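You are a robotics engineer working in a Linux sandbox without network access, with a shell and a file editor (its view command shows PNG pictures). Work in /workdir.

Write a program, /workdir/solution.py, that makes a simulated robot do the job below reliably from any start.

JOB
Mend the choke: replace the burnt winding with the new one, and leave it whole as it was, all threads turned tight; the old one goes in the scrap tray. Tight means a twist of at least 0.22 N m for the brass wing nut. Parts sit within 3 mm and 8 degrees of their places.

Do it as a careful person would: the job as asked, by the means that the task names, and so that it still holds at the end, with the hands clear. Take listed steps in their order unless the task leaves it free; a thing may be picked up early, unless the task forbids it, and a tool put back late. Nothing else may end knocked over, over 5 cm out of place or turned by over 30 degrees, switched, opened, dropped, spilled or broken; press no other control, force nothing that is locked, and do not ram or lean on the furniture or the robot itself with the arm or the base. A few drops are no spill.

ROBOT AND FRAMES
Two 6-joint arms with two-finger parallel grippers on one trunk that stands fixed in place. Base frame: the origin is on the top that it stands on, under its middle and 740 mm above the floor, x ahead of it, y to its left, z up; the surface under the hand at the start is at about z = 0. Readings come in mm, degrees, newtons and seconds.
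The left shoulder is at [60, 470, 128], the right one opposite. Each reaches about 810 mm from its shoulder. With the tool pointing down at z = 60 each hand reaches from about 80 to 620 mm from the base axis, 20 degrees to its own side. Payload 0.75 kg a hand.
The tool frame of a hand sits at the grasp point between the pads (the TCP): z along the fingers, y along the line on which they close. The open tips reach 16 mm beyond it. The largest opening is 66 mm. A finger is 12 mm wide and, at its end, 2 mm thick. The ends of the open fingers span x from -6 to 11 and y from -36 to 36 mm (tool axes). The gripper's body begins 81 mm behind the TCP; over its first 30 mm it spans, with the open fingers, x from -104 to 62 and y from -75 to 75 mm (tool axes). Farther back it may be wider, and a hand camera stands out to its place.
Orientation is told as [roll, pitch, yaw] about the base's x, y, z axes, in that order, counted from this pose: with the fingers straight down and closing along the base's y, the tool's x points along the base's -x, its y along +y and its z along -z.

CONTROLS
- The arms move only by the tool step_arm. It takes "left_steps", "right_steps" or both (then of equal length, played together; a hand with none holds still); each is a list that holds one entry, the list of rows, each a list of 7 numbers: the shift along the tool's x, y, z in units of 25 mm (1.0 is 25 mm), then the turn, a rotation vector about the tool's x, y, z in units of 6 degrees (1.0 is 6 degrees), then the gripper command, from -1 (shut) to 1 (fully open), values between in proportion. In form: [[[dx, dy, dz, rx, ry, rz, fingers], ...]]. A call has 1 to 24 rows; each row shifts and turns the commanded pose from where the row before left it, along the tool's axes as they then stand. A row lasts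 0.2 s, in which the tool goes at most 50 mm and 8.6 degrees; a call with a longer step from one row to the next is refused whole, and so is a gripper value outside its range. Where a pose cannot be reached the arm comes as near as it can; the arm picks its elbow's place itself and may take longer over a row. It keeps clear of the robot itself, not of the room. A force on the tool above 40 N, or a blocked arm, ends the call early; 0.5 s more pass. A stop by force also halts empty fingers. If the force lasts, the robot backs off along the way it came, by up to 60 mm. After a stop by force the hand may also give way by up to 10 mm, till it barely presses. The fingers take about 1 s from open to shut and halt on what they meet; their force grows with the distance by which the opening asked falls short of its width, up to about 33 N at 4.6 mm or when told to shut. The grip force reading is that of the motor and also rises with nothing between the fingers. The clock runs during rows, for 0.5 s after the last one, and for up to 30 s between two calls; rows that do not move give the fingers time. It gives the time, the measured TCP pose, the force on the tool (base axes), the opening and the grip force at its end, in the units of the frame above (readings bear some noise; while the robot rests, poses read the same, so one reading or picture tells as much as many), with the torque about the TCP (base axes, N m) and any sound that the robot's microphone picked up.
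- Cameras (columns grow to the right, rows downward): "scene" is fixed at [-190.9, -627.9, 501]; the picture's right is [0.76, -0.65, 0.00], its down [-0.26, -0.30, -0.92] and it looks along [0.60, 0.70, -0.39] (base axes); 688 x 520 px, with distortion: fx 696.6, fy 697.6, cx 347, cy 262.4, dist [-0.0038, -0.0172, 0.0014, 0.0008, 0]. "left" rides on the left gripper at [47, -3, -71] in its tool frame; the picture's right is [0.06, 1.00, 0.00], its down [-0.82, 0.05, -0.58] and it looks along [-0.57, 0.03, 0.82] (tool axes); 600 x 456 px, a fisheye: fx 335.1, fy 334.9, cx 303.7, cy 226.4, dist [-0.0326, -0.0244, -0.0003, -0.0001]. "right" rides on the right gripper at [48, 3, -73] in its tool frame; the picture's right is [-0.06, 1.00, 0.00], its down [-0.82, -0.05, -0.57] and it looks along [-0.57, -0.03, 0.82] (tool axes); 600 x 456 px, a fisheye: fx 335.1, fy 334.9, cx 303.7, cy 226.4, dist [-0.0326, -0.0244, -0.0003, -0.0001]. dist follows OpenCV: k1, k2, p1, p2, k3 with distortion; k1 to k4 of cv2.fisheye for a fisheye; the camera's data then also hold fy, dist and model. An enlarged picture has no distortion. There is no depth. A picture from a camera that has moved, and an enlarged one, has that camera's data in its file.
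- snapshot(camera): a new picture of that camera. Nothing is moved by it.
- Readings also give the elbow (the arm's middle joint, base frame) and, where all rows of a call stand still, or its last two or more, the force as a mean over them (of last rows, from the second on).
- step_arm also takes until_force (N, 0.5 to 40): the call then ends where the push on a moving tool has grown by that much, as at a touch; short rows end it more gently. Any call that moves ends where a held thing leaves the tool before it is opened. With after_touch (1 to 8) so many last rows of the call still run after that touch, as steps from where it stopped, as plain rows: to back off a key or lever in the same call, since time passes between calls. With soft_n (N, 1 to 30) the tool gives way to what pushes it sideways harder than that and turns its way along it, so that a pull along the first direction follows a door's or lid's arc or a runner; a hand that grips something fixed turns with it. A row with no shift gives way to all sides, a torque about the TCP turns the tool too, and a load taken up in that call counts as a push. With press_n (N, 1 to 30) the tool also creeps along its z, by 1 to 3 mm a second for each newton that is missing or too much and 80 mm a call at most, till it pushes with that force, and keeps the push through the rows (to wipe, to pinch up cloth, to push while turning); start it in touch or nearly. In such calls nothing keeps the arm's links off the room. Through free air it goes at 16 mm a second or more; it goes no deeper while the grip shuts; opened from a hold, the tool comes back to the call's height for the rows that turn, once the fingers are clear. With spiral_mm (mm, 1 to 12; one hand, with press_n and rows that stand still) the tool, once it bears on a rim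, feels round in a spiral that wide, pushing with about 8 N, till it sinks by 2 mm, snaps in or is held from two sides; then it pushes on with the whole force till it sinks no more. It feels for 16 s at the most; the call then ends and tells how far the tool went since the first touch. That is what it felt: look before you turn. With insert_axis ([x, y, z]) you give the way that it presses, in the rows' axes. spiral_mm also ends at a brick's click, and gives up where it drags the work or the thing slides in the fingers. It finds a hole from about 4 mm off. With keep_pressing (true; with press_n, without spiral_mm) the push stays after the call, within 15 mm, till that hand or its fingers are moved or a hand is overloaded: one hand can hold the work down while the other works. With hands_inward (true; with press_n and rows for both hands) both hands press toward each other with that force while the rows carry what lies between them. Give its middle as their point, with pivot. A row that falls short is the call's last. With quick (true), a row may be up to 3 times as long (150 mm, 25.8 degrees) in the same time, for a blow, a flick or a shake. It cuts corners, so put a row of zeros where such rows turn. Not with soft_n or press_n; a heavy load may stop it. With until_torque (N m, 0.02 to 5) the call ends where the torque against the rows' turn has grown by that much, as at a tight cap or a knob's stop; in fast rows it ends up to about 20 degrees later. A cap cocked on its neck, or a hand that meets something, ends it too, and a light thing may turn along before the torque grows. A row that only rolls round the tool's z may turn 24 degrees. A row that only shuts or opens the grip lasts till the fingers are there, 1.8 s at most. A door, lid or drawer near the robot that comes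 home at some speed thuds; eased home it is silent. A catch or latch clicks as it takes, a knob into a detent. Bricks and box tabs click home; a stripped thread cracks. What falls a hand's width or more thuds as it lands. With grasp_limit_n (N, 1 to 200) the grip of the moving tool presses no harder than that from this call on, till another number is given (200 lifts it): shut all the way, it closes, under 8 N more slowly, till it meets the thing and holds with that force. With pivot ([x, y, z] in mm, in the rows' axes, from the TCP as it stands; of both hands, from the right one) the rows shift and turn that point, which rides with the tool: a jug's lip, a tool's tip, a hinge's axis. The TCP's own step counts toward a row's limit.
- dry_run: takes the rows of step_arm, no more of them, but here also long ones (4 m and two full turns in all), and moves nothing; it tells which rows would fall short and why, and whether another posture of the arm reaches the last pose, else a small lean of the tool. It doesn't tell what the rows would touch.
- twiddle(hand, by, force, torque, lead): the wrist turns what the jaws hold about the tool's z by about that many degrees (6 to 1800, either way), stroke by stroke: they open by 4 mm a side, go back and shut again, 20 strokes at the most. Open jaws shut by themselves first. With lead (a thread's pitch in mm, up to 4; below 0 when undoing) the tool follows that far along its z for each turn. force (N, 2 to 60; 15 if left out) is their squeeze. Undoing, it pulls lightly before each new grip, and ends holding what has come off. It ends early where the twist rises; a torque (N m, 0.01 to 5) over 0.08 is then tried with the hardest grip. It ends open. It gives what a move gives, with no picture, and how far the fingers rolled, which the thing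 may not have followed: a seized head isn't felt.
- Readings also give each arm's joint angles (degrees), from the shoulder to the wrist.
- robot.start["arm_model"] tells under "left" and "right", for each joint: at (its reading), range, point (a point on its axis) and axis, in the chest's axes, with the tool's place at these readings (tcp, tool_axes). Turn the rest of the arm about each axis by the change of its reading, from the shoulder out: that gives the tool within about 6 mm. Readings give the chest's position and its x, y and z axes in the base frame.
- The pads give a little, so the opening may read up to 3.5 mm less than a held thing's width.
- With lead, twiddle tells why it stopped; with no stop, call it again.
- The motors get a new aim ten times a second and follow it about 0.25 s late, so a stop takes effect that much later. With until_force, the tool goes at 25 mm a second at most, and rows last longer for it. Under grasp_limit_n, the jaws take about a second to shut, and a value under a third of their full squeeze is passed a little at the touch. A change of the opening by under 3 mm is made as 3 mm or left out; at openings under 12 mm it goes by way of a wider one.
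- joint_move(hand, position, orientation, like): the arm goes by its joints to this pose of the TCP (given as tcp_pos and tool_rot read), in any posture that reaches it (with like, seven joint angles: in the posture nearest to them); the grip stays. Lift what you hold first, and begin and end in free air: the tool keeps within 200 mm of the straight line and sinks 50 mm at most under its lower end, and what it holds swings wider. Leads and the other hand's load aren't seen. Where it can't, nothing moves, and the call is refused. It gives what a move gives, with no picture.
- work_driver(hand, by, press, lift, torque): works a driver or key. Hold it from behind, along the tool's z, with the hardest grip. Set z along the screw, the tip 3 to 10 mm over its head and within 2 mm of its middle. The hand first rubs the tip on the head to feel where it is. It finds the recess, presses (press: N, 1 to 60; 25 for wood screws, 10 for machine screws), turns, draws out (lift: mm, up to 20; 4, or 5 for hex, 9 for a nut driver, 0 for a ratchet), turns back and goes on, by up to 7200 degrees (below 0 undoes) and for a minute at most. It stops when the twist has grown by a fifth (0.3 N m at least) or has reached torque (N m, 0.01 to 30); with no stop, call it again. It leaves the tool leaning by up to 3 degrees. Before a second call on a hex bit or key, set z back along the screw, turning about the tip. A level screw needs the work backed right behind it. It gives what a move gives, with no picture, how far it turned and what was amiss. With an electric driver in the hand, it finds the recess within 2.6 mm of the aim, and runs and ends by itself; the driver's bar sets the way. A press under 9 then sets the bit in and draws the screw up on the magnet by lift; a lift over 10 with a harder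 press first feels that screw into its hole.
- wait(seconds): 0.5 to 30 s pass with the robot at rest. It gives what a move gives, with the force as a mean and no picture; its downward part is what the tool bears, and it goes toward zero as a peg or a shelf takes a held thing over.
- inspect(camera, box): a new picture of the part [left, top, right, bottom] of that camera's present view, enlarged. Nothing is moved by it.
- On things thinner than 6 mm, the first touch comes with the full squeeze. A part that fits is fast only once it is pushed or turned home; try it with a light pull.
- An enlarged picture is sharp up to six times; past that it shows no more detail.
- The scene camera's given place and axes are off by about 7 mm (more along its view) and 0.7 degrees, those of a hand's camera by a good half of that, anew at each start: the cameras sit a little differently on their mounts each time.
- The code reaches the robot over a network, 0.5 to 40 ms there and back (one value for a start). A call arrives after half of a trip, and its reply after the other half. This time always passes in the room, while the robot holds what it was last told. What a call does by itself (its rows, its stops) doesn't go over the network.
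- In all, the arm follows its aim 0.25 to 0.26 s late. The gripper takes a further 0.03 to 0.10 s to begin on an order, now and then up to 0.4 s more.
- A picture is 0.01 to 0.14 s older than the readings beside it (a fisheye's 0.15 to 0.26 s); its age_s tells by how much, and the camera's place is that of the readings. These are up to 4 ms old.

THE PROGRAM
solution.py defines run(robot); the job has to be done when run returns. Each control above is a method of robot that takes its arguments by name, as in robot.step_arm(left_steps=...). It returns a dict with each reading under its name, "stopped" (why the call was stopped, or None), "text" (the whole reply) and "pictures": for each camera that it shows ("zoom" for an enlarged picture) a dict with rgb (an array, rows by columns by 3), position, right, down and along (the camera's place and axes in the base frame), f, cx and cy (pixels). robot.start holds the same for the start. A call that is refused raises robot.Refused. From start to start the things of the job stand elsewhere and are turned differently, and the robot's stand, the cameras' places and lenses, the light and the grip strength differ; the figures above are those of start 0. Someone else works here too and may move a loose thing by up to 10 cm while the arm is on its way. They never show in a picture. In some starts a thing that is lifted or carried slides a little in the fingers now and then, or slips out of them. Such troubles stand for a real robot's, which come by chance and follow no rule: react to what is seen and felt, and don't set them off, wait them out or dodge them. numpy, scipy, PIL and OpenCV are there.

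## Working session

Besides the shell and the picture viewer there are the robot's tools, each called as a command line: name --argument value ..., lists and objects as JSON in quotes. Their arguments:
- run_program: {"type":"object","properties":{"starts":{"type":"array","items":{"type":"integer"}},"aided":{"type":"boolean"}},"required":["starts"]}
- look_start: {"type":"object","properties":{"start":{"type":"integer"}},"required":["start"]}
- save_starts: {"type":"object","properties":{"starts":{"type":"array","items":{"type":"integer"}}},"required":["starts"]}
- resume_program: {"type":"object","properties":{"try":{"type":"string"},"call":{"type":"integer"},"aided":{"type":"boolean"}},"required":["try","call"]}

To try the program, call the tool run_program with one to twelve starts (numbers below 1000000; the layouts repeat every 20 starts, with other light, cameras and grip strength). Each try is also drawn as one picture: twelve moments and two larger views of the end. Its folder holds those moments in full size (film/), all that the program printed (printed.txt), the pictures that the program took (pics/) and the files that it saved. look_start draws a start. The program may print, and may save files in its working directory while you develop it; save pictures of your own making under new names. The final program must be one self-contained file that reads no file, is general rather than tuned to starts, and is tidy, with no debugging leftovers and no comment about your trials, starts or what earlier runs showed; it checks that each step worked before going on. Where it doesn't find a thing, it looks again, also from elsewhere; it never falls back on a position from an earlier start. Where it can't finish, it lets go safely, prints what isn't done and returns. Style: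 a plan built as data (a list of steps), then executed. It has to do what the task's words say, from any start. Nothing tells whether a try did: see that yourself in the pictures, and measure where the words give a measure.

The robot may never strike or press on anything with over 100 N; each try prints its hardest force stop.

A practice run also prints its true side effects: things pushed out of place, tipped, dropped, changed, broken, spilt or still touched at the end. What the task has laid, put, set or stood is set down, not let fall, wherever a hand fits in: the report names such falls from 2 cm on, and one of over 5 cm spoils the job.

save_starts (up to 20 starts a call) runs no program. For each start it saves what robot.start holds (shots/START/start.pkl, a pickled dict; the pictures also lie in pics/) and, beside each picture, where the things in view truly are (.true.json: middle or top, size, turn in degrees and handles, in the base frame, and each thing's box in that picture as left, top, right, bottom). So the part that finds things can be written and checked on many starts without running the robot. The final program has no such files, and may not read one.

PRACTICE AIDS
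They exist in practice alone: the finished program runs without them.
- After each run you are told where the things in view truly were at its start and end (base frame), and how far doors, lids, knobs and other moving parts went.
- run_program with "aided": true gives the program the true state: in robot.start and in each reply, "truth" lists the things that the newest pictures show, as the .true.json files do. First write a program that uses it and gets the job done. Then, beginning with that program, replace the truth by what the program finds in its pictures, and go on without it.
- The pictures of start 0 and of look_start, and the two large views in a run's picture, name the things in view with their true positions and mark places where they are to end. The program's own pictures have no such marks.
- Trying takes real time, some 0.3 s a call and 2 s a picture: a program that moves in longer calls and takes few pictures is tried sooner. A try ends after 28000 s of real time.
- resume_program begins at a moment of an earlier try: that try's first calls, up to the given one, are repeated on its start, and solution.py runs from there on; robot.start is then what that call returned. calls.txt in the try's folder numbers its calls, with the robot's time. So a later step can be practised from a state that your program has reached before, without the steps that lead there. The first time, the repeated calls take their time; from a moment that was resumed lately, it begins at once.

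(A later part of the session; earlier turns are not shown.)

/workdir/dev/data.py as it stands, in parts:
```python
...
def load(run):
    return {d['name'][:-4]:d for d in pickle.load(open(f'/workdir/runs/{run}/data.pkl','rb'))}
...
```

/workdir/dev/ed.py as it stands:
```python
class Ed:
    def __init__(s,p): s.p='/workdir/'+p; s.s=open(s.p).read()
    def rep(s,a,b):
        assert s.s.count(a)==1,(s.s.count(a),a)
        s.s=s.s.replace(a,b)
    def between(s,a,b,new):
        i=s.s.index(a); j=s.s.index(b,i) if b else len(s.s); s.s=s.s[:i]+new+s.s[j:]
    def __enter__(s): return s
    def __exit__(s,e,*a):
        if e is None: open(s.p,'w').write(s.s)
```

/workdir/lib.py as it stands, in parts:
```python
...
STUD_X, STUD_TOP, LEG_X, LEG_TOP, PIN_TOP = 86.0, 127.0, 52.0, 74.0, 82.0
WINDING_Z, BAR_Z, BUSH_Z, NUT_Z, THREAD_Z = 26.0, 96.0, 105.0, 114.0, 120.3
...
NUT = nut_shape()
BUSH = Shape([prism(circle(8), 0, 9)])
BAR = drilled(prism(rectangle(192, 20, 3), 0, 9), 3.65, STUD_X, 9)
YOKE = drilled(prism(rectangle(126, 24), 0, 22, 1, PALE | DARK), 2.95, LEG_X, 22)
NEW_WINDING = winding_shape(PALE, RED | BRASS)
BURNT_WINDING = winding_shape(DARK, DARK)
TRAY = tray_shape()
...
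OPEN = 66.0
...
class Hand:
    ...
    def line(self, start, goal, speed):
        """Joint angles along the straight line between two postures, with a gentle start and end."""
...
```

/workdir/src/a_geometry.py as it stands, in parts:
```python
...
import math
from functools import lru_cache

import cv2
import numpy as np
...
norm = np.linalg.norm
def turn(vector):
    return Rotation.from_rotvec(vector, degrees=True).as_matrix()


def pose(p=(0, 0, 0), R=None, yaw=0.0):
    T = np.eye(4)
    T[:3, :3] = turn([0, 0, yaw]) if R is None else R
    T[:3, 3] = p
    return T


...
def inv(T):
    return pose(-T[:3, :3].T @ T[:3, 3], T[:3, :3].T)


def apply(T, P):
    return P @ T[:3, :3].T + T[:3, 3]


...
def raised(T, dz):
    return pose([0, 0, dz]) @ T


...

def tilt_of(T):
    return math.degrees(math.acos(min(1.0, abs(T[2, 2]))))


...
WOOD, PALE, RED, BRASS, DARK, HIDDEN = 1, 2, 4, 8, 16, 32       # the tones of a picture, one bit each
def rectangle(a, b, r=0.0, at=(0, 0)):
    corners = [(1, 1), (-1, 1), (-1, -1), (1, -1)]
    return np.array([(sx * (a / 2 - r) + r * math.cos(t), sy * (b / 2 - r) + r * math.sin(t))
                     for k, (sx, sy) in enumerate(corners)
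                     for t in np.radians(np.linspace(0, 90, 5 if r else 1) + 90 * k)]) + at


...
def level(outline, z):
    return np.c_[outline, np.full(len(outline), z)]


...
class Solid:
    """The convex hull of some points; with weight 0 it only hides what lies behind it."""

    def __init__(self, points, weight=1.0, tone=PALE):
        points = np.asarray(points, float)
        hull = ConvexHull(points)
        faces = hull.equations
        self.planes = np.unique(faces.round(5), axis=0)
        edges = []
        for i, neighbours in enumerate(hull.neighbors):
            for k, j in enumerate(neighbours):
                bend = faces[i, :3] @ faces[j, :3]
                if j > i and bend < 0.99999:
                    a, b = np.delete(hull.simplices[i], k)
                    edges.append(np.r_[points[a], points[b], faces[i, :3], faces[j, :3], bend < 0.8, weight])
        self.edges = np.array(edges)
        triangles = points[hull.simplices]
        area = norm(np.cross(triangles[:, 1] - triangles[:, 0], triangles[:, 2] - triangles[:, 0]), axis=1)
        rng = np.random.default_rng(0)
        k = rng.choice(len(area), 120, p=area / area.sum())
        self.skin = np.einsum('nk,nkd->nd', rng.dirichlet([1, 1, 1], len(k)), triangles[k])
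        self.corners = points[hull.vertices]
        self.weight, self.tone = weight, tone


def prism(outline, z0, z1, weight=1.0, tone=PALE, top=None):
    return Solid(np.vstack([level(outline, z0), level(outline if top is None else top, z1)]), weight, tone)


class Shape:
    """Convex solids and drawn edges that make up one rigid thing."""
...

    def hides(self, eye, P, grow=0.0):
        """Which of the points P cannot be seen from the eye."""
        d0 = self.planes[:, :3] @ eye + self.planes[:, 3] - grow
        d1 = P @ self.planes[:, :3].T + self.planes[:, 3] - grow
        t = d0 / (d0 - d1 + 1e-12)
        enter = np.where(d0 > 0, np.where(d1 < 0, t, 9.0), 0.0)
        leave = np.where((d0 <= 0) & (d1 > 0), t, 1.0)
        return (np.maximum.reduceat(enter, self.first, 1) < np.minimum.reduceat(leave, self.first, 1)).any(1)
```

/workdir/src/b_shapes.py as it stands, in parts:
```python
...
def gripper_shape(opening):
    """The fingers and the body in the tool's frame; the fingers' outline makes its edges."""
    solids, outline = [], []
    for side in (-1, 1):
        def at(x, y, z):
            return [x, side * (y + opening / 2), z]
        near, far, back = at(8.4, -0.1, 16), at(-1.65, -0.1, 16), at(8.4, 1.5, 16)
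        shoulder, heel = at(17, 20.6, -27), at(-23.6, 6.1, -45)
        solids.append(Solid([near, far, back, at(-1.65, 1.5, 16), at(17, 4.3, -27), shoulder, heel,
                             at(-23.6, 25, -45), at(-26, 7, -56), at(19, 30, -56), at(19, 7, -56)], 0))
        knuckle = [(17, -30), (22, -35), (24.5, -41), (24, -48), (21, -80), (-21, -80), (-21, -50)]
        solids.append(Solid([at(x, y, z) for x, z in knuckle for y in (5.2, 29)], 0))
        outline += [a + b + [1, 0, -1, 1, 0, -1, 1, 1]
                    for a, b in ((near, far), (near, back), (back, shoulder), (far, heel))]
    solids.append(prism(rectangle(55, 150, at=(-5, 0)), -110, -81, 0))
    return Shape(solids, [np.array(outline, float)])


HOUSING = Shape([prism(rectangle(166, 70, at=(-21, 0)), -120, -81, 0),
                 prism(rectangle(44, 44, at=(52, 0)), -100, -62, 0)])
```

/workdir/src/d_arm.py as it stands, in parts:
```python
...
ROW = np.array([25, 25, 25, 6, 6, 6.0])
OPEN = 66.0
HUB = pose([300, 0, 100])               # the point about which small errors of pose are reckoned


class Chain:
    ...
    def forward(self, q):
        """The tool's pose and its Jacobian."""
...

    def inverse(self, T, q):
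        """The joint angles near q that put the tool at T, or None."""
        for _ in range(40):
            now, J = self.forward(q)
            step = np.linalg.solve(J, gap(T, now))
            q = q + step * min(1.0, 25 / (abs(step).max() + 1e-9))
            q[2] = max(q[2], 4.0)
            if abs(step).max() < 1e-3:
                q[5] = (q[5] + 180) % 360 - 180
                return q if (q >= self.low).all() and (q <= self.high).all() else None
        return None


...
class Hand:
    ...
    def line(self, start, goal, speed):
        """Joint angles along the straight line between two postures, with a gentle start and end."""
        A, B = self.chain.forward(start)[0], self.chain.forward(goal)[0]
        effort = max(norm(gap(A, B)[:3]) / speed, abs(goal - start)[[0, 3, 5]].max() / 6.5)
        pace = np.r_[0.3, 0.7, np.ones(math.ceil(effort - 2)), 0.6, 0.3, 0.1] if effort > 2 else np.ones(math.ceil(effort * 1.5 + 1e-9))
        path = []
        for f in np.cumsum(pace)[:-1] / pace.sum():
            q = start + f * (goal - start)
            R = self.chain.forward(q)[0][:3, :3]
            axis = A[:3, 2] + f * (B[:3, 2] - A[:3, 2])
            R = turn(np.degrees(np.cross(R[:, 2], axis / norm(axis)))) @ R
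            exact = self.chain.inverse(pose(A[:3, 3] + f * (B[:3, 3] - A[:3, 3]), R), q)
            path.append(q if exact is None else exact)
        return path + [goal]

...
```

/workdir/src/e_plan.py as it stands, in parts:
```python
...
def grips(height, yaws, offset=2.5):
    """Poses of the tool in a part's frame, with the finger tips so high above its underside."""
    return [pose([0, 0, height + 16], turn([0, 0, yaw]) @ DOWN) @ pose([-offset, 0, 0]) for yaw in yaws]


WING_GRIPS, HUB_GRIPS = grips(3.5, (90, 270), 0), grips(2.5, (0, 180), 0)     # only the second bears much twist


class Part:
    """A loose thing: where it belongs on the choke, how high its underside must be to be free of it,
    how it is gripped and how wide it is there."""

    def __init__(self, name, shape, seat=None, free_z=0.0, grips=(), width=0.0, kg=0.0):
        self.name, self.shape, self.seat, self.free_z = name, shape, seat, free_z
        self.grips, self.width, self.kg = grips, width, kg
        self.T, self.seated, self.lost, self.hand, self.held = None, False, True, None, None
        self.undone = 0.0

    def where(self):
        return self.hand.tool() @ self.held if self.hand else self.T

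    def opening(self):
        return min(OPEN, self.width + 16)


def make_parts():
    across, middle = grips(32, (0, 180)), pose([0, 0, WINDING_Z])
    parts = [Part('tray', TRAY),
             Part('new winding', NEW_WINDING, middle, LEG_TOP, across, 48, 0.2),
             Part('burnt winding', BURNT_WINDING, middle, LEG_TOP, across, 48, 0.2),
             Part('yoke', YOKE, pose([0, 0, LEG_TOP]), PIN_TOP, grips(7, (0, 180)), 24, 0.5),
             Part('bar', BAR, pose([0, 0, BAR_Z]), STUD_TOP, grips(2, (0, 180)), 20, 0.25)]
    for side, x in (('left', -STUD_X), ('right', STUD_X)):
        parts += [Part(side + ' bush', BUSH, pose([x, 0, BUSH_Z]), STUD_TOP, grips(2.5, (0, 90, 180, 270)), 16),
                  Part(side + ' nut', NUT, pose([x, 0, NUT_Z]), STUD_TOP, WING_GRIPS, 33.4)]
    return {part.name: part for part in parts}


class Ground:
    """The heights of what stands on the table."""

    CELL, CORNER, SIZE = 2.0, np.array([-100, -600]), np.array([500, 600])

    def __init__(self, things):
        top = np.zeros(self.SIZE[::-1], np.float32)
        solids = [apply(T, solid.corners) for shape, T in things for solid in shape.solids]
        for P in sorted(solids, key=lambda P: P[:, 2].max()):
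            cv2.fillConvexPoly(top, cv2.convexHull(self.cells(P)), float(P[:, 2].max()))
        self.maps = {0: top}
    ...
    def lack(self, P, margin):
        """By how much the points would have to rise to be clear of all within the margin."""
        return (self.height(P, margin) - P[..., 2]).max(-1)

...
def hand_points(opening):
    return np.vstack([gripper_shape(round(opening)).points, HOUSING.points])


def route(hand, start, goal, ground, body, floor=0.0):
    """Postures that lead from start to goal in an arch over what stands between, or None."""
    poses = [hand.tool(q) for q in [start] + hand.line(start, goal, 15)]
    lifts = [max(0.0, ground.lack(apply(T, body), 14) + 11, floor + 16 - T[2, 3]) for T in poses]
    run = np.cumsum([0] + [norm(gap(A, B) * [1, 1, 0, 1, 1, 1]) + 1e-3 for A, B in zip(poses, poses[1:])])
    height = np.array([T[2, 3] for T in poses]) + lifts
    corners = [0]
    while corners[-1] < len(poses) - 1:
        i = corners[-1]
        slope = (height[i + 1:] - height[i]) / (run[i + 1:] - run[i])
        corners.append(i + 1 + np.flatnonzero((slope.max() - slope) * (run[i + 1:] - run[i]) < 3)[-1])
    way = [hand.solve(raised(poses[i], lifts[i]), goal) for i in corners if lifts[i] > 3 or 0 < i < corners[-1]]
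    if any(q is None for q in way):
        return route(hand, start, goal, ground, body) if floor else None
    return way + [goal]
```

View /workdir/runs/020_start52/film.png

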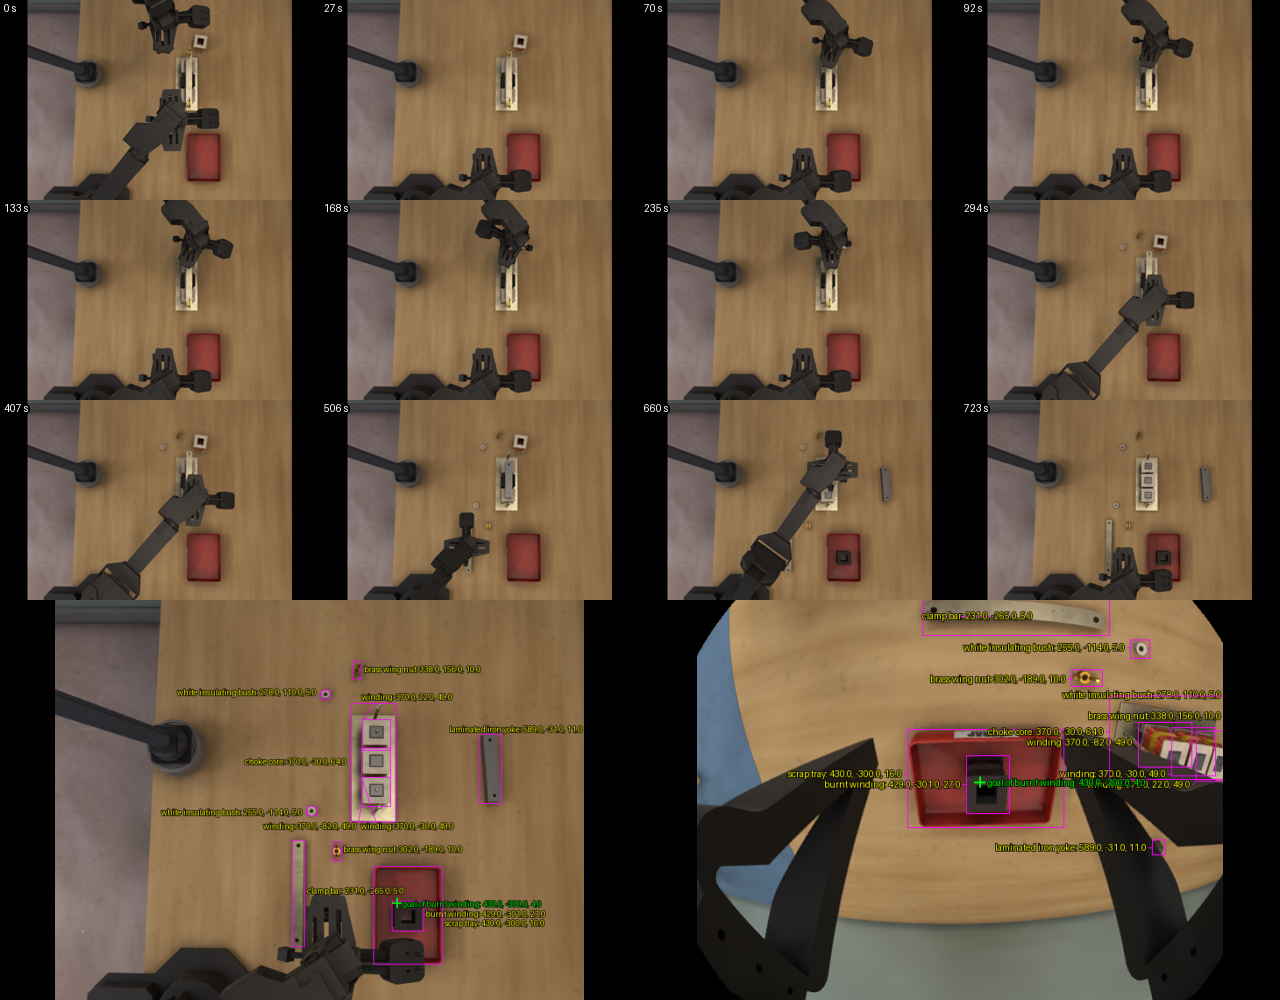

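```bash
cd /workdir && for r in 016_start50 016_start41 012_start32; do echo "== $r"; grep -n -B7 -A3 "left the tool" runs/$r/log.txt | cut -c1-200 | grep -v "^.*locate"; grep -n "^STEP" runs/$r/log.txt | tail -3; done; ls runs | tr '\n' ' '; sed -n 345,356p runs/020_start52/calls.txt | cut -c1-250
```

```text
== 016_start50
509-   drive l t=768 mv [-0.5  0.5 -3.5] miss [-0.23 -0.15 -2.41  0.26  0.04 -0.04] dq [ 0.14  0.43 -0.01 -0.19 -0.2   0.23] bias [-0.03  0.87  0.24 -0.02 -0.35 -0.33] band [0.14 1.04 0.28 0.13 0.1  0
510-   drive l t=769 mv [0.2 0.2 2.4] miss [-0.33 -0.95 -0.28 -0.01 -0.08 -0.12] dq [ 0.19  0.07 -0.03 -0.06 -0.1   0.12] bias [-0.08  0.85  0.23 -0.01 -0.33 -0.33] band [0.15 1.05 0.29 0.13 0.11 0.19
511-   drive l t=770 mv [0.3 0.9 0.3] miss [-0.1  -0.06  1.11 -0.06  0.02 -0.13] dq [-0.01 -0.17 -0.04  0.06  0.18 -0.18] bias [-0.09  0.9   0.24 -0.01 -0.37 -0.31] band [0.15 1.03 0.28 0.13 0.1  0.19
512-  shut 19.60
513-   drive l t=774 mv [ 0.1 -0.  13.9] miss [ 0.86  0.82  1.11 -0.27 -0.27 -0.08] dq [-0.2  -0.35  0.21 -0.02 -0.24 -0.27] bias [-0.09  0.9   0.24 -0.01 -0.37 -0.31] band [0.15 1.03 0.28 0.13 0.1  0
515-  see bar 0.84 206.42 [-0.36 -0.05 -0.14 -0.14  0.08 -0.02] o086.jpg err [0.2 0.6 0.2] ttilt 0 at [265.  239.6  15.7] yaw 6.4 tilt 0.3 held [-0.23  0.01  1.04 -0.14  0.06 -0.2 ]
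516:  !! 512 step_arm stopped in row 19 (left hand): the held thing left the tool; the commanded pose is now the measured one | t: 779.0 left joints allow a turn about the tool's z of: [160.0, -180.0]
517-   drive l t=779 mv [  37.9 -215.3  116.1] miss [-6.85 40.33 10.94 -0.3  -0.89 16.72] dq [ -1.68 -10.36  15.43  -0.12  -5.68  15.09] bias [-0.09  0.9   0.24 -0.01 -0.37 -0.31] band [0.15 1.03 0.28
518-AGAIN the left hand was stopped
519-   drive l t=784 mv [-19.3  17.4  53.2] miss [-1.2   0.87  5.81 -0.73 -0.56 -0.2 ] dq [ 0.12 -0.94  0.33 -0.1  -0.31 -0.09] bias [-0.1   1.02  0.31 -0.   -0.38 -0.31] band [0.15 1.03 0.28 0.13 0.1
458:STEP seat yoke call 455 t 697.0
499:STEP seat bar call 495 t 751.2
576:STEP clear call 569 t 896.9
== 016_start41
274-   drive l t=447 mv [ 115.5 -270.6 -107.1] miss [ 0.23  0.57 -0.82  0.37  0.16  0.05] dq [-0.02  0.26 -0.29 -0.09  0.42  0.04] bias [ 0.    0.86  0.06 -0.16  0.04 -0.04] band [0.18 1.16 0.37 0.15 
276-  see bar 0.89 206.97 [-0.13 -0.09  0.1   0.08  0.16 -0.15] o050.jpg err [-0.1  0.1 -0.4] ttilt 0 at [368.6  61.7  96.1] yaw -91.8 tilt 0.2
277-   drive l t=450 mv [ -0.1  -0.8 -14.8] miss [ 0.22 -0.41 -1.59  0.26  0.02 -0.06] dq [ 0.06  0.32 -0.25 -0.14  0.14  0.02] bias [-0.02  0.68  0.13 -0.09 -0.   -0.04] band [0.17 1.16 0.37 0.15 0.1
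279-  see bar 0.89 209.38 [ 0.01 -0.03 -0.19  0.05 -0.13  0.01] o051.jpg err [-0.1  0.1 -0.6] ttilt 0 at [368.6  61.6  95.9] yaw -91.8 tilt 0.1
280-  shut 19.40
281:  !! 283 step_arm stopped in row 7 (left hand): the held thing left the tool; the commanded pose is now the measured one | t: 453.6 left joints allow a turn about the tool's z of: [130.0, -210.0] 
282-   drive l t=454 mv [ 0.1  0.2 36.1] miss [ 0.73 -0.09 -4.98 -0.29 -0.47  0.1 ] dq [ 0.02 -0.3   1.46 -0.2  -1.68  0.13] bias [-0.02  0.68  0.13 -0.09 -0.   -0.04] band [0.17 1.16 0.37 0.15 0.16 0
283-AGAIN the left hand was stopped
284-   drive l t=459 mv [-38.1  50.2  71.1] miss [-1.22  2.01  7.1  -0.8  -0.66  0.17] dq [-0.01 -1.2   0.42 -0.05 -0.26  0.15] bias [-0.02  0.94  0.18 -0.08 -0.02 -0.04] band [0.17 1.13 0.37 0.15 0.1
788:STEP tighten right nut call 791 t 1180.3
925:STEP tighten left nut call 933 t 1415.7
944:STEP clear call 952 t 1444.5
== 012_start32
253-   drive r t=419 mv [ 0.4 -0.3  1.7] miss [ 0.09  0.05  2.25  0.08 -0.08 -0.01] dq [ 0.   -0.09 -0.27 -0.01  0.25  0.02] bias [ 0.08  1.    0.    0.   -0.04 -0.17] band [0.11 1.04 0.36 0.09 0.2  0
254-   drive r t=421 mv [-0.1 -0.  -2.2] miss [ 0.15 -0.45 -2.38 -0.04 -0.03 -0.04] dq [-0.02 -0.06  0.57 -0.05 -0.49  0.  ] bias [ 0.08  0.94 -0.04  0.    0.03 -0.17] band [0.11 1.03 0.34 0.09 0.18 0
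255-   drive r t=422 mv [-0.2  0.5  2.4] miss [-0.24 -0.78 -1.18 -0.18  0.07 -0.02] dq [-0.01 -0.03  0.29 -0.05 -0.07  0.01] bias [ 0.08  0.92 -0.08  0.02  0.03 -0.16] band [0.11 1.03 0.35 0.09 0.18 0
256-   drive r t=423 mv [0.2 0.8 1.2] miss [ 0.73  0.58  1.62  0.17 -0.27  0.03] dq [ 0.02 -0.04 -0.25 -0.12 -0.01 -0.01] bias [ 0.07  0.91 -0.04  0.06  0.05 -0.17] band [0.11 1.03 0.35 0.1  0.18 0.12
257-   drive r t=425 mv [-0.7 -0.6 -1.6] miss [-0.4  -0.47 -1.46 -0.25  0.13  0.04] dq [ 0.02  0.12  0.07 -0.04  0.1  -0.01] bias [ 0.07  0.85 -0.06  0.06  0.05 -0.17] band [0.11 1.02 0.34 0.1  0.18 0
258-   drive r t=426 mv [0.4 0.5 1.5] miss [ 0.82  1.08  0.63  0.21 -0.19  0.03] dq [ 0.01  0.11 -0.31 -0.03 -0.08 -0.02] bias [ 0.07  0.82 -0.01  0.07  0.1  -0.17] band [0.11 1.02 0.32 0.1  0.16 0.12
259-  shut 19.50
260:  !! 260 step_arm stopped in row 6 (right hand): the held thing left the tool; the commanded pose is now the measured one | t: 429.4 right joints allow a turn about the tool's z of: [210.0, -140.0
261-   drive r t=429 mv [ 0.2 -0.1 35.5] miss [-0.13  0.18 -4.75  0.36 -0.33 -0.13] dq [ 0.04 -0.76  2.29 -0.06 -2.01  0.11] bias [ 0.07  0.82 -0.01  0.07  0.1  -0.17] band [0.11 1.02 0.32 0.1  0.16 0
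262-AGAIN the right hand was stopped
263-AGAIN the bar has slipped out
221:STEP park right bush call 221 t 379.5
244:STEP park bar call 243 t 406.1
323:STEP clear call 311 t 493.4
002_start8 003_start3 004_start3 005_start0 005_start12 005_start3 006_start3 007_start3 008_start3 009_start3 009_start4 009_start6 009_start7 010_start3 011_start20 011_start25 011_start27 011_start32 012_start20 012_start25 012_start27 012_start32 013_start20 014_start20 015_start20 016_start32 016_start41 016_start42 016_start43 016_start44 016_start45 016_start46 016_start50 017_start41 018_start41 019_start41 020_start47 020_start48 020_start49 020_start51 020_start52 020_start53 020_start54 020_start55 020_start56 020_start57 020_start58 020_start59 345 528.6 s step_arm
346 530.0 s step_arm
347 531.1 s step_arm
348 533.4 s step_arm
349 533.5 s snapshot
350 533.5 s inspect
351 536.1 s step_arm
352 537.1 s step_arm
353 538.6 s step_arm
354 541.5 s step_arm
355 541.6 s snapshot
356 543.3 s step_arm
```

```bash
cd /workdir && python3 - <<'E'
import pickle,numpy as np,json
C=pickle.load(open('/workdir/runs/020_start52/calls.pkl','rb'))
k,kw,r=C[350]
print(np.array(kw['right_steps'][0]).round(2)[:10]); print({a:b for a,b in r.items() if a!='truth'})
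print([t for t in r['truth'] if t['name'].startswith('lamin')])
for i in (351,352): print({a:b for a,b in C[i][2].items() if a in('t','right_gripper_width','right_tcp_pos')})
E
ls runs/020_start52/film runs/020_start52/pics | head -30; python3 -c "import cv2,scipy,numpy;print(cv2.__version__,scipy.__version__,numpy.__version__)"
```

```text
[[-0.    0.01 -0.74  0.15 -0.19 -0.04 -1.  ]
 [ 0.09 -0.09  0.63 -0.2   0.29  0.03 -1.  ]
 [ 0.06 -0.1  -0.41  0.    0.   -0.01 -1.  ]
 [ 0.08 -0.13 -0.59 -0.01 -0.01 -0.02 -1.  ]
 [ 0.05 -0.08 -0.35  0.    0.   -0.01 -1.  ]
 [ 0.03 -0.04 -0.17  0.    0.   -0.01 -1.  ]
 [ 0.01 -0.01 -0.06 -0.    0.   -0.   -1.  ]
 [ 0.15 -0.22 -0.01  0.   -0.   -0.   -1.  ]
 [ 0.15 -0.22 -0.01  0.   -0.   -0.   -1.  ]
 [ 0.14 -0.07 -0.53  0.19 -0.24 -0.01 -1.  ]]
{'stopped': 'stopped in row 6 (right hand): the held thing left the tool; the commanded pose is now the measured one', 't': 536.1, 'left_tcp_pos': [261.2, 334.2, 237.7], 'left_tool_rot': [-3.8, 2.1, 1.0], 'left_force': [-0.3, -0.1, 0.7], 'left_wrist_torque': [0.01, -0.01, 0.0], 'left_gripper_width': 31.8, 'left_grasp_force': 0.2, 'left_joint angles': [30.4, -22.2, 0.0, 110.6, 4.4, 91.4, 31.5], 'left_elbow': [10.1, 500.0, 428.1], 'right_tcp_pos': [378.8, -35.7, 166.8], 'right_tool_rot': [0.7, -1.9, 88.9], 'right_force': [1.8, 3.0, 1.3], 'right_wrist_torque': [0.0, 0.04, -0.01], 'right_gripper_width': 0.0, 'right_grasp_force': 25.6, 'right_joint angles': [53.1, 40.1, 0.0, 40.9, 1.7, 97.9, -35.6], 'right_elbow': [203.0, -279.0, 319.1], "right joints allow a turn about the tool's z of": [210.0, -140.0], 'chest position': [0.2, -0.1, 128.0], 'chest axes': [[1.0, 0.0, 0.0], [0.0, 1.0, 0.0], [0.0, 0.0, 1.0]], 'heard': 'thud', 'stopped in row 6 (right hand)': 'the held thing left the tool; the commanded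 pose is now the measured one'}
[{'name': 'laminated iron yoke', 'centre': [589.0, -31.0, 11.0], 'size': [126.0, 24.0, 22.0], 'yaw': -87.0, 'tilt': 0, 'foot_top_z': [0.0, 22.0]}]
{'t': 537.1, 'right_tcp_pos': [378.3, -35.5, 167.5], 'right_gripper_width': 0.0}
{'t': 538.6, 'right_tcp_pos': [377.9, -35.1, 168.0], 'right_gripper_width': 39.9}
runs/020_start52/film:
00_0s.png
01_27s.png
02_70s.png
03_92s.png
04_133s.png
05_168s.png
06_235s.png
07_294s.png
08_407s.png
09_506s.png
10_660s.png
11_723s.png

runs/020_start52/pics:
000_left.json
000_left.png
000_right.json
000_right.png
000_scene.json
000_scene.png
001_left.json
001_left.png
002_zoom.json
002_zoom.png
003_right.json
003_right.png
004_zoom.json
004_zoom.png
005_left.json
4.12.0 1.16.1 2.3.5
```

```bash
cd /workdir && cp -r src src_v1
python3 - <<'E'
import sys; sys.path.insert(0,'dev')
from ed import Ed
with Ed('src/a_geometry.py') as e:
    e.rep('''    def __init__(self, points, weight=1.0, tone=PALE):
''','''    def __init__(self, points, weight=1.0, tone=PALE, samples=120):
''')
    e.rep("k = rng.choice(len(area), 120, p=area / area.sum())","k = rng.choice(len(area), samples, p=area / area.sum())")
    e.rep('''def prism(outline, z0, z1, weight=1.0, tone=PALE, top=None):
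    return Solid(np.vstack([level(outline, z0), level(outline if top is None else top, z1)]), weight, tone)
''','''def prism(outline, z0, z1, weight=1.0, tone=PALE, top=None, samples=120):
    return Solid(np.vstack([level(outline, z0), level(outline if top is None else top, z1)]), weight, tone, samples)
''')
    e.rep('''    def hides(self, eye, P, grow=0.0):''','''    def bottom(self, T):
        return (self.points @ T[2, :3]).min() + T[2, 3]

    def hides(self, eye, P, grow=0.0):''')
    e.rep('''def tilt_of(T):
    return math.degrees(math.acos(min(1.0, abs(T[2, 2]))))
''','''def tilt_of(T):
    return math.degrees(math.acos(np.clip(T[2, 2], -1, 1)))
''')
with Ed('src/b_shapes.py') as e:
    e.rep("solids.append(prism(rectangle(55, 150, at=(-5, 0)), -110, -81, 0))","solids.append(prism(rectangle(55, 150, at=(-5, 0)), -110, -81, 0, samples=400))")
    e.rep('''HOUSING = Shape([prism(rectangle(166, 70, at=(-21, 0)), -120, -81, 0),
                 prism(rectangle(44, 44, at=(52, 0)), -100, -62, 0)])''','''HOUSING = Shape([prism(rectangle(166, 70, at=(-21, 0)), -120, -81, 0, samples=600),
                 prism(rectangle(44, 44, at=(52, 0)), -100, -62, 0),
                 prism(rectangle(70, 80), -225, -120, 0, samples=400)])''')
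with Ed('src/d_arm.py') as e:
    e.rep('''    def inverse(self, T, q):
        """The joint angles near q that put the tool at T, or None."""
''','''    def forearm(self, q):
        """Points under the forearm."""
        waist, shoulder = turn(self.axes[:2] * (q - self.zero)[:2, None])
        elbow = waist @ (shoulder @ (self.points[2] - self.points[1]) + self.points[1] - self.points[0]) + self.points[0]
        return np.linspace(elbow, apply(self.forward(q)[0], WRIST), 20) - [0, 0, 35]

    def inverse(self, T, q):
        """The joint angles near q that put the tool at T, or None."""
        if norm(apply(T, WRIST) - self.points[1]) > 615:
            return None
''')
    e.rep('''OPEN = 66.0
''','''OPEN = 66.0
TIPS, WRIST = np.array([0, 0, 16.0]), np.array([0, 0, -200.0])
''')
    e.rep("abs(goal - start)[[0, 3, 5]].max() / 6.5","abs(goal - start)[[0, 3, 4, 5]].max() / 6.5")
E
python3 - <<'E'
import pickle,numpy as np
s=pickle.load(open('/workdir/shots/0/start.pkl','rb'))
m=s['arm_model']['left']
for k in m: print(k,np.array(m[k]).round(2).tolist())
E
grep -n tilt_of src/*.py dev/*.py | cut -c1-140
```

```text
at [53.32, 27.33, 0.01, 45.63, 0.05, 107.99, 53.25]
range [[-175.0, 175.0], [-104.0, 70.0], [0.0, 0.0], [2.0, 178.0], [-175.0, 175.0], [-105.0, 126.0], [-175.0, 175.0]]
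point [[60.0, 470.0, -48.0], [60.0, 470.0, 0.0], [60.0, 470.0, 0.0], [173.9, 317.1, 239.2], [288.1, 163.8, 297.8], [345.2, 87.1, 327.2], [344.1, 88.4, 222.4]]
axis [[0.0, 0.0, -1.0], [0.8, 0.6, 0.0], [0.0, 0.0, 0.0], [0.8, 0.6, 0.0], [-0.57, 0.77, -0.29], [0.8, 0.6, -0.0], [0.01, -0.01, 1.0]]
src/a_geometry.py:78:def tilt_of(T):
src/f_job.py:489:            return part.seated and not part.hand and norm(miss[:2, 3]) < 2.5 and miss[2, 3] < 2.8 and tilt_of(miss) < 4
dev/hooks.py:44:        a+=['at',fit.T[:3,3].round(1),'yaw %.1f tilt %.1f'%(yaw_of(fit.T),tilt_of(fit.T))]
dev/t1.py:23:        log('nut',round(f.score,2),(inv(W)@f.T)[:3,3],round(yaw_of(f.T),1),round(tilt_of(f.T),1),'in tool',gap(inv(h.tool())@f.
dev/t2.py:23:        log('nut',round(f.score,2),(inv(W)@f.T)[:3,3],round(yaw_of(f.T),1),round(tilt_of(f.T),1),'in tool',gap(inv(h.tool())@f.Traceback (most recent call last):
  File "<stdin>", line 4, in <module>
numpy._core._exceptions._UFuncOutputCastingError: Cannot cast ufunc 'multiply' output from dtype('float64') to dtype('bool') with casting rule 'same_kind'
```

```bash
cd /workdir && python3 - <<'E'
import sys; sys.path.insert(0,'dev')
from ed import Ed
with Ed('src/e_plan.py') as e:
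    e.between('class Part:','class Ground:','''class Part:
    """A loose thing: where it belongs on the choke, how high its underside must be to be free of it, its
    usual grips, and the axes across which the fingers can take it."""

    def __init__(self, name, shape, seat=None, free_z=0.0, usual=(), spans=(), kg=0.0):
        self.name, self.shape, self.seat, self.free_z = name, shape, seat, free_z
        self.grips, self.spans, self.kg = usual, np.array(spans), kg
        self.T, self.lost, self.hand, self.held = None, True, None, None
        self.undone = 0.0

    def where(self):
        return self.hand.tool() @ self.held if self.hand else self.T

    def aloft(self, T=None):
        """Whether it is up on the choke, not down on the table."""
        return self.shape.bottom(self.T if T is None else T) > 15

    def width(self, grip):
        return np.ptp(self.shape.points @ self.spans[abs(self.spans @ grip[:3, 1]).argmax()])

    def opening(self, grip):
        return min(OPEN, self.width(grip) + 16)

    def odd_grips(self, ground):
        """All grips on the part as it lies, the plainest first: leaning, shallow, off its middle or across
        other faces."""
        bite, found = self.shape.middle[2] - apply(self.grips[0], TIPS)[2], []
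        for y in np.vstack([self.spans, -self.spans]) @ self.T[:3, :3].T:
            if abs(y[2]) > 0.65:
                continue
            z = -upward(y)
            for lean, shift, back in product((0, 12, -12, 24, -24, 34, -34, 44, -44),
                                             (0, 22, -22) if self.shape.radius > 50 else (0,), (0, 9) if bite > 3 else (0,)):
                pad = apply(self.T, self.shape.middle + [shift, 0, 0]) + z * (bite - back - 4)
                tool = pose(pad, np.c_[np.cross(y, z), y, z] @ turn([0, lean, 0])) @ pose([-3, 0, -12])
                P = hand_points(self.opening(inv(self.T) @ tool))
                rise = max(0.0, ground.lack(apply(tool, P[P[:, 2] > 15]), 0) + 1.5)
                grip = inv(self.T) @ pose(-z * rise) @ tool
                if rise < 4 and apply(inv(grip), self.shape.points)[:, 2].min() > -50:
                    found.append((abs(lean) + abs(shift) + back + 50 * abs(y[2]), grip))
        return [grip for _, grip in sorted(found, key=lambda f: f[0])]

    def landings(self, spot, grip):
        """How the part may be let go at a spot: upright, or if the hand would then lean too far, so little
        short of it that it falls upright by itself."""
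        tool, points = spot @ grip, self.shape.points
        lean, axis = 180 - tilt_of(tool), np.cross(tool[:3, 2], [0, 0, -1])
        if lean < 48:
            return [spot]
        most = math.degrees(math.atan2(points[points[:, 2] < 0.1, 1].max(), self.shape.middle[2])) - 10
        poses = [pose(spot[:3, 3], turn(axis / norm(axis) * slant) @ spot[:3, :3])
                 for slant in (0.6 * most, 0.8 * most, most) if lean - slant < 58]
        return [raised(T, -self.shape.bottom(T)) for T in poses]


def upward(y):
    """The steepest way up between two fingers that close along y."""
    up = np.array([0, 0, 1]) - y * y[2]
    return up / norm(up)


def make_parts():
    across, middle, (x, y, z) = grips(32, (0, 180)), pose([0, 0, WINDING_Z]), np.eye(3)
    round_about = [turn([0, 0, yaw])[0] for yaw in range(0, 180, 15)]
    parts = [Part('tray', TRAY),
             Part('new winding', NEW_WINDING, middle, LEG_TOP, across, (x, y, z), 0.2),
             Part('burnt winding', BURNT_WINDING, middle, LEG_TOP, across, (x, y, z), 0.2),
             Part('yoke', YOKE, pose([0, 0, LEG_TOP]), PIN_TOP, grips(7, (0, 180)), (y, z), 0.5),
             Part('bar', BAR, pose([0, 0, BAR_Z]), STUD_TOP, grips(2, (0, 180)), (y, z), 0.25)]
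    for side, at in (('left', -STUD_X), ('right', STUD_X)):
        parts += [Part(side + ' bush', BUSH, pose([at, 0, BUSH_Z]), STUD_TOP, grips(2.5, (0, 90, 180, 270)), round_about + [z]),
                  Part(side + ' nut', NUT, pose([at, 0, NUT_Z]), STUD_TOP, WING_GRIPS, [x])]
    return {part.name: part for part in parts}


''')
    e.rep('''WING_GRIPS, HUB_GRIPS = grips(3.5, (90, 270), 0), grips(2.5, (0, 180), 0)     # only the second bears much twist
''','''WING_GRIPS, HUB_GRIPS = grips(3.5, (90, 270), 0), grips(2.5, (0, 180), 0)     # only the second bears much twist
ROUND_NUT = 49.4        # the opening at which the fingers can turn round a nut
''')
    e.rep('''    poses = [hand.tool(q) for q in [start] + hand.line(start, goal, 15)]
    lifts = [max(0.0, ground.lack(apply(T, body), 14) + 11, floor + 16 - T[2, 3]) for T in poses]
''','''    postures = [start] + hand.line(start, goal, 15)
    poses = [hand.tool(q) for q in postures]
    lifts = [max(0.0, ground.lack(apply(T, body), 14) + 11, ground.lack(hand.chain.forearm(q), 40) + 11, floor + 16 - T[2, 3])
             for q, T in zip(postures, poses)]
''')
with Ed('src/a_geometry.py') as e:
    e.rep("from functools import lru_cache\n","from functools import lru_cache\nfrom itertools import product\n")
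E
grep -n "seated\|\.width\|opening()" src/f_job.py | cut -c1-170
```

```text
53:            aboard = {p: inv(self.choke) @ p.T for p in self.parts.values() if p.seated and not p.hand}
66:                part.T, part.seated, part.lost = self.choke @ T, True, False
75:        guesses = [] if lying is None else [[lying, lying @ pose(yaw=90)] if part.width > 40 else [lying]]
87:                part.T, part.seated, part.lost = fit.T, fit.T[2, 3] > 15, False
93:            shift, tilt = (2, 3) if part.hand else (1, 0.6) if part.seated else (3, 0.6)
97:        elif part.seated and part.shape is NUT:
100:        elif part.seated:
127:        if not self.locate(hand, sight) and (at_choke or part.seated and not part.hand) and not self.locate(hand, sight, 4):
135:        if hand.opening < min(part.width - 6, 0.6 * part.width):
140:    def let_go(self, part, seated):
144:        part.T, part.seated, part.hand, hand.part = part.where(), seated, None, None
145:        hand.fingers(part.opening())
219:    def over(self, part, T, seated, height=14):
221:        return raised(T, part.free_z + 5 - T[2, 3] if seated else height)
229:        """The best hand and grip to take a part from one (pose, seated) to another, or None."""
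235:            postures = [hand.solve(tool) for T, seated in ends
236:                        for tool in (self.over(part, T, seated, 48) @ grip, self.hover(part, T, grip), T @ grip)]
237:            if any(q is None for q in postures) or not all(ground.admits(T @ grip, part.opening(), 8) for T, _ in ends):
239:            if goal[0][2, 3] < 1 and (postures[-1][2] < 48 or not ground.admits(goal[0] @ grip, part.opening(), 22)):
242:            if route(hand, first, last, ground, self.body(hand, part.width, part, inv(grip))) is None:
269:        hand.fingers(part.opening())
280:        if not -5.5 < hand.opening - part.width < 2:
281:            hand.fingers(part.opening())
290:            goal, grip = self.over(part, start, part.seated), inv(part.held)
294:            if not part.seated or part.T[2, 3] > part.free_z + 0.5:
295:                part.seated = False
350:    def release(self, part, seated):
352:        self.let_go(part, seated)
356:    def move(self, part, goals, seated=False):
359:        source = None if part.hand else (part.T, part.seated)
361:            choice = self.choose(part, source, (T, seated), ground)
367:                        any(self.choose(part, (spot, False), (T, seated), ground) for T in goals[:4]):
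369:                    return self.move(part, goals, seated)
375:        (self.fit_in if seated else self.set_down)(part, T)
386:        hand.fingers(nut.opening())
393:        hand.fingers(nut.opening())
400:            hand.roll((hand.q[5] - q[5]) * hand.side, nut.opening())
404:        if not (10 < hand.opening < 14 if grips is HUB_GRIPS else hand.opening > nut.width - 6):
422:        hand.fingers(nut.opening())
453:        if nut.hand or not nut.seated:
474:        if part.hand or part.seated:
489:            return part.seated and not part.hand and norm(miss[:2, 3]) < 2.5 and miss[2, 3] < 2.8 and tilt_of(miss) < 4
546:            if part and self.holds(hand) and part.seated:
548:                    part.seated = False
```

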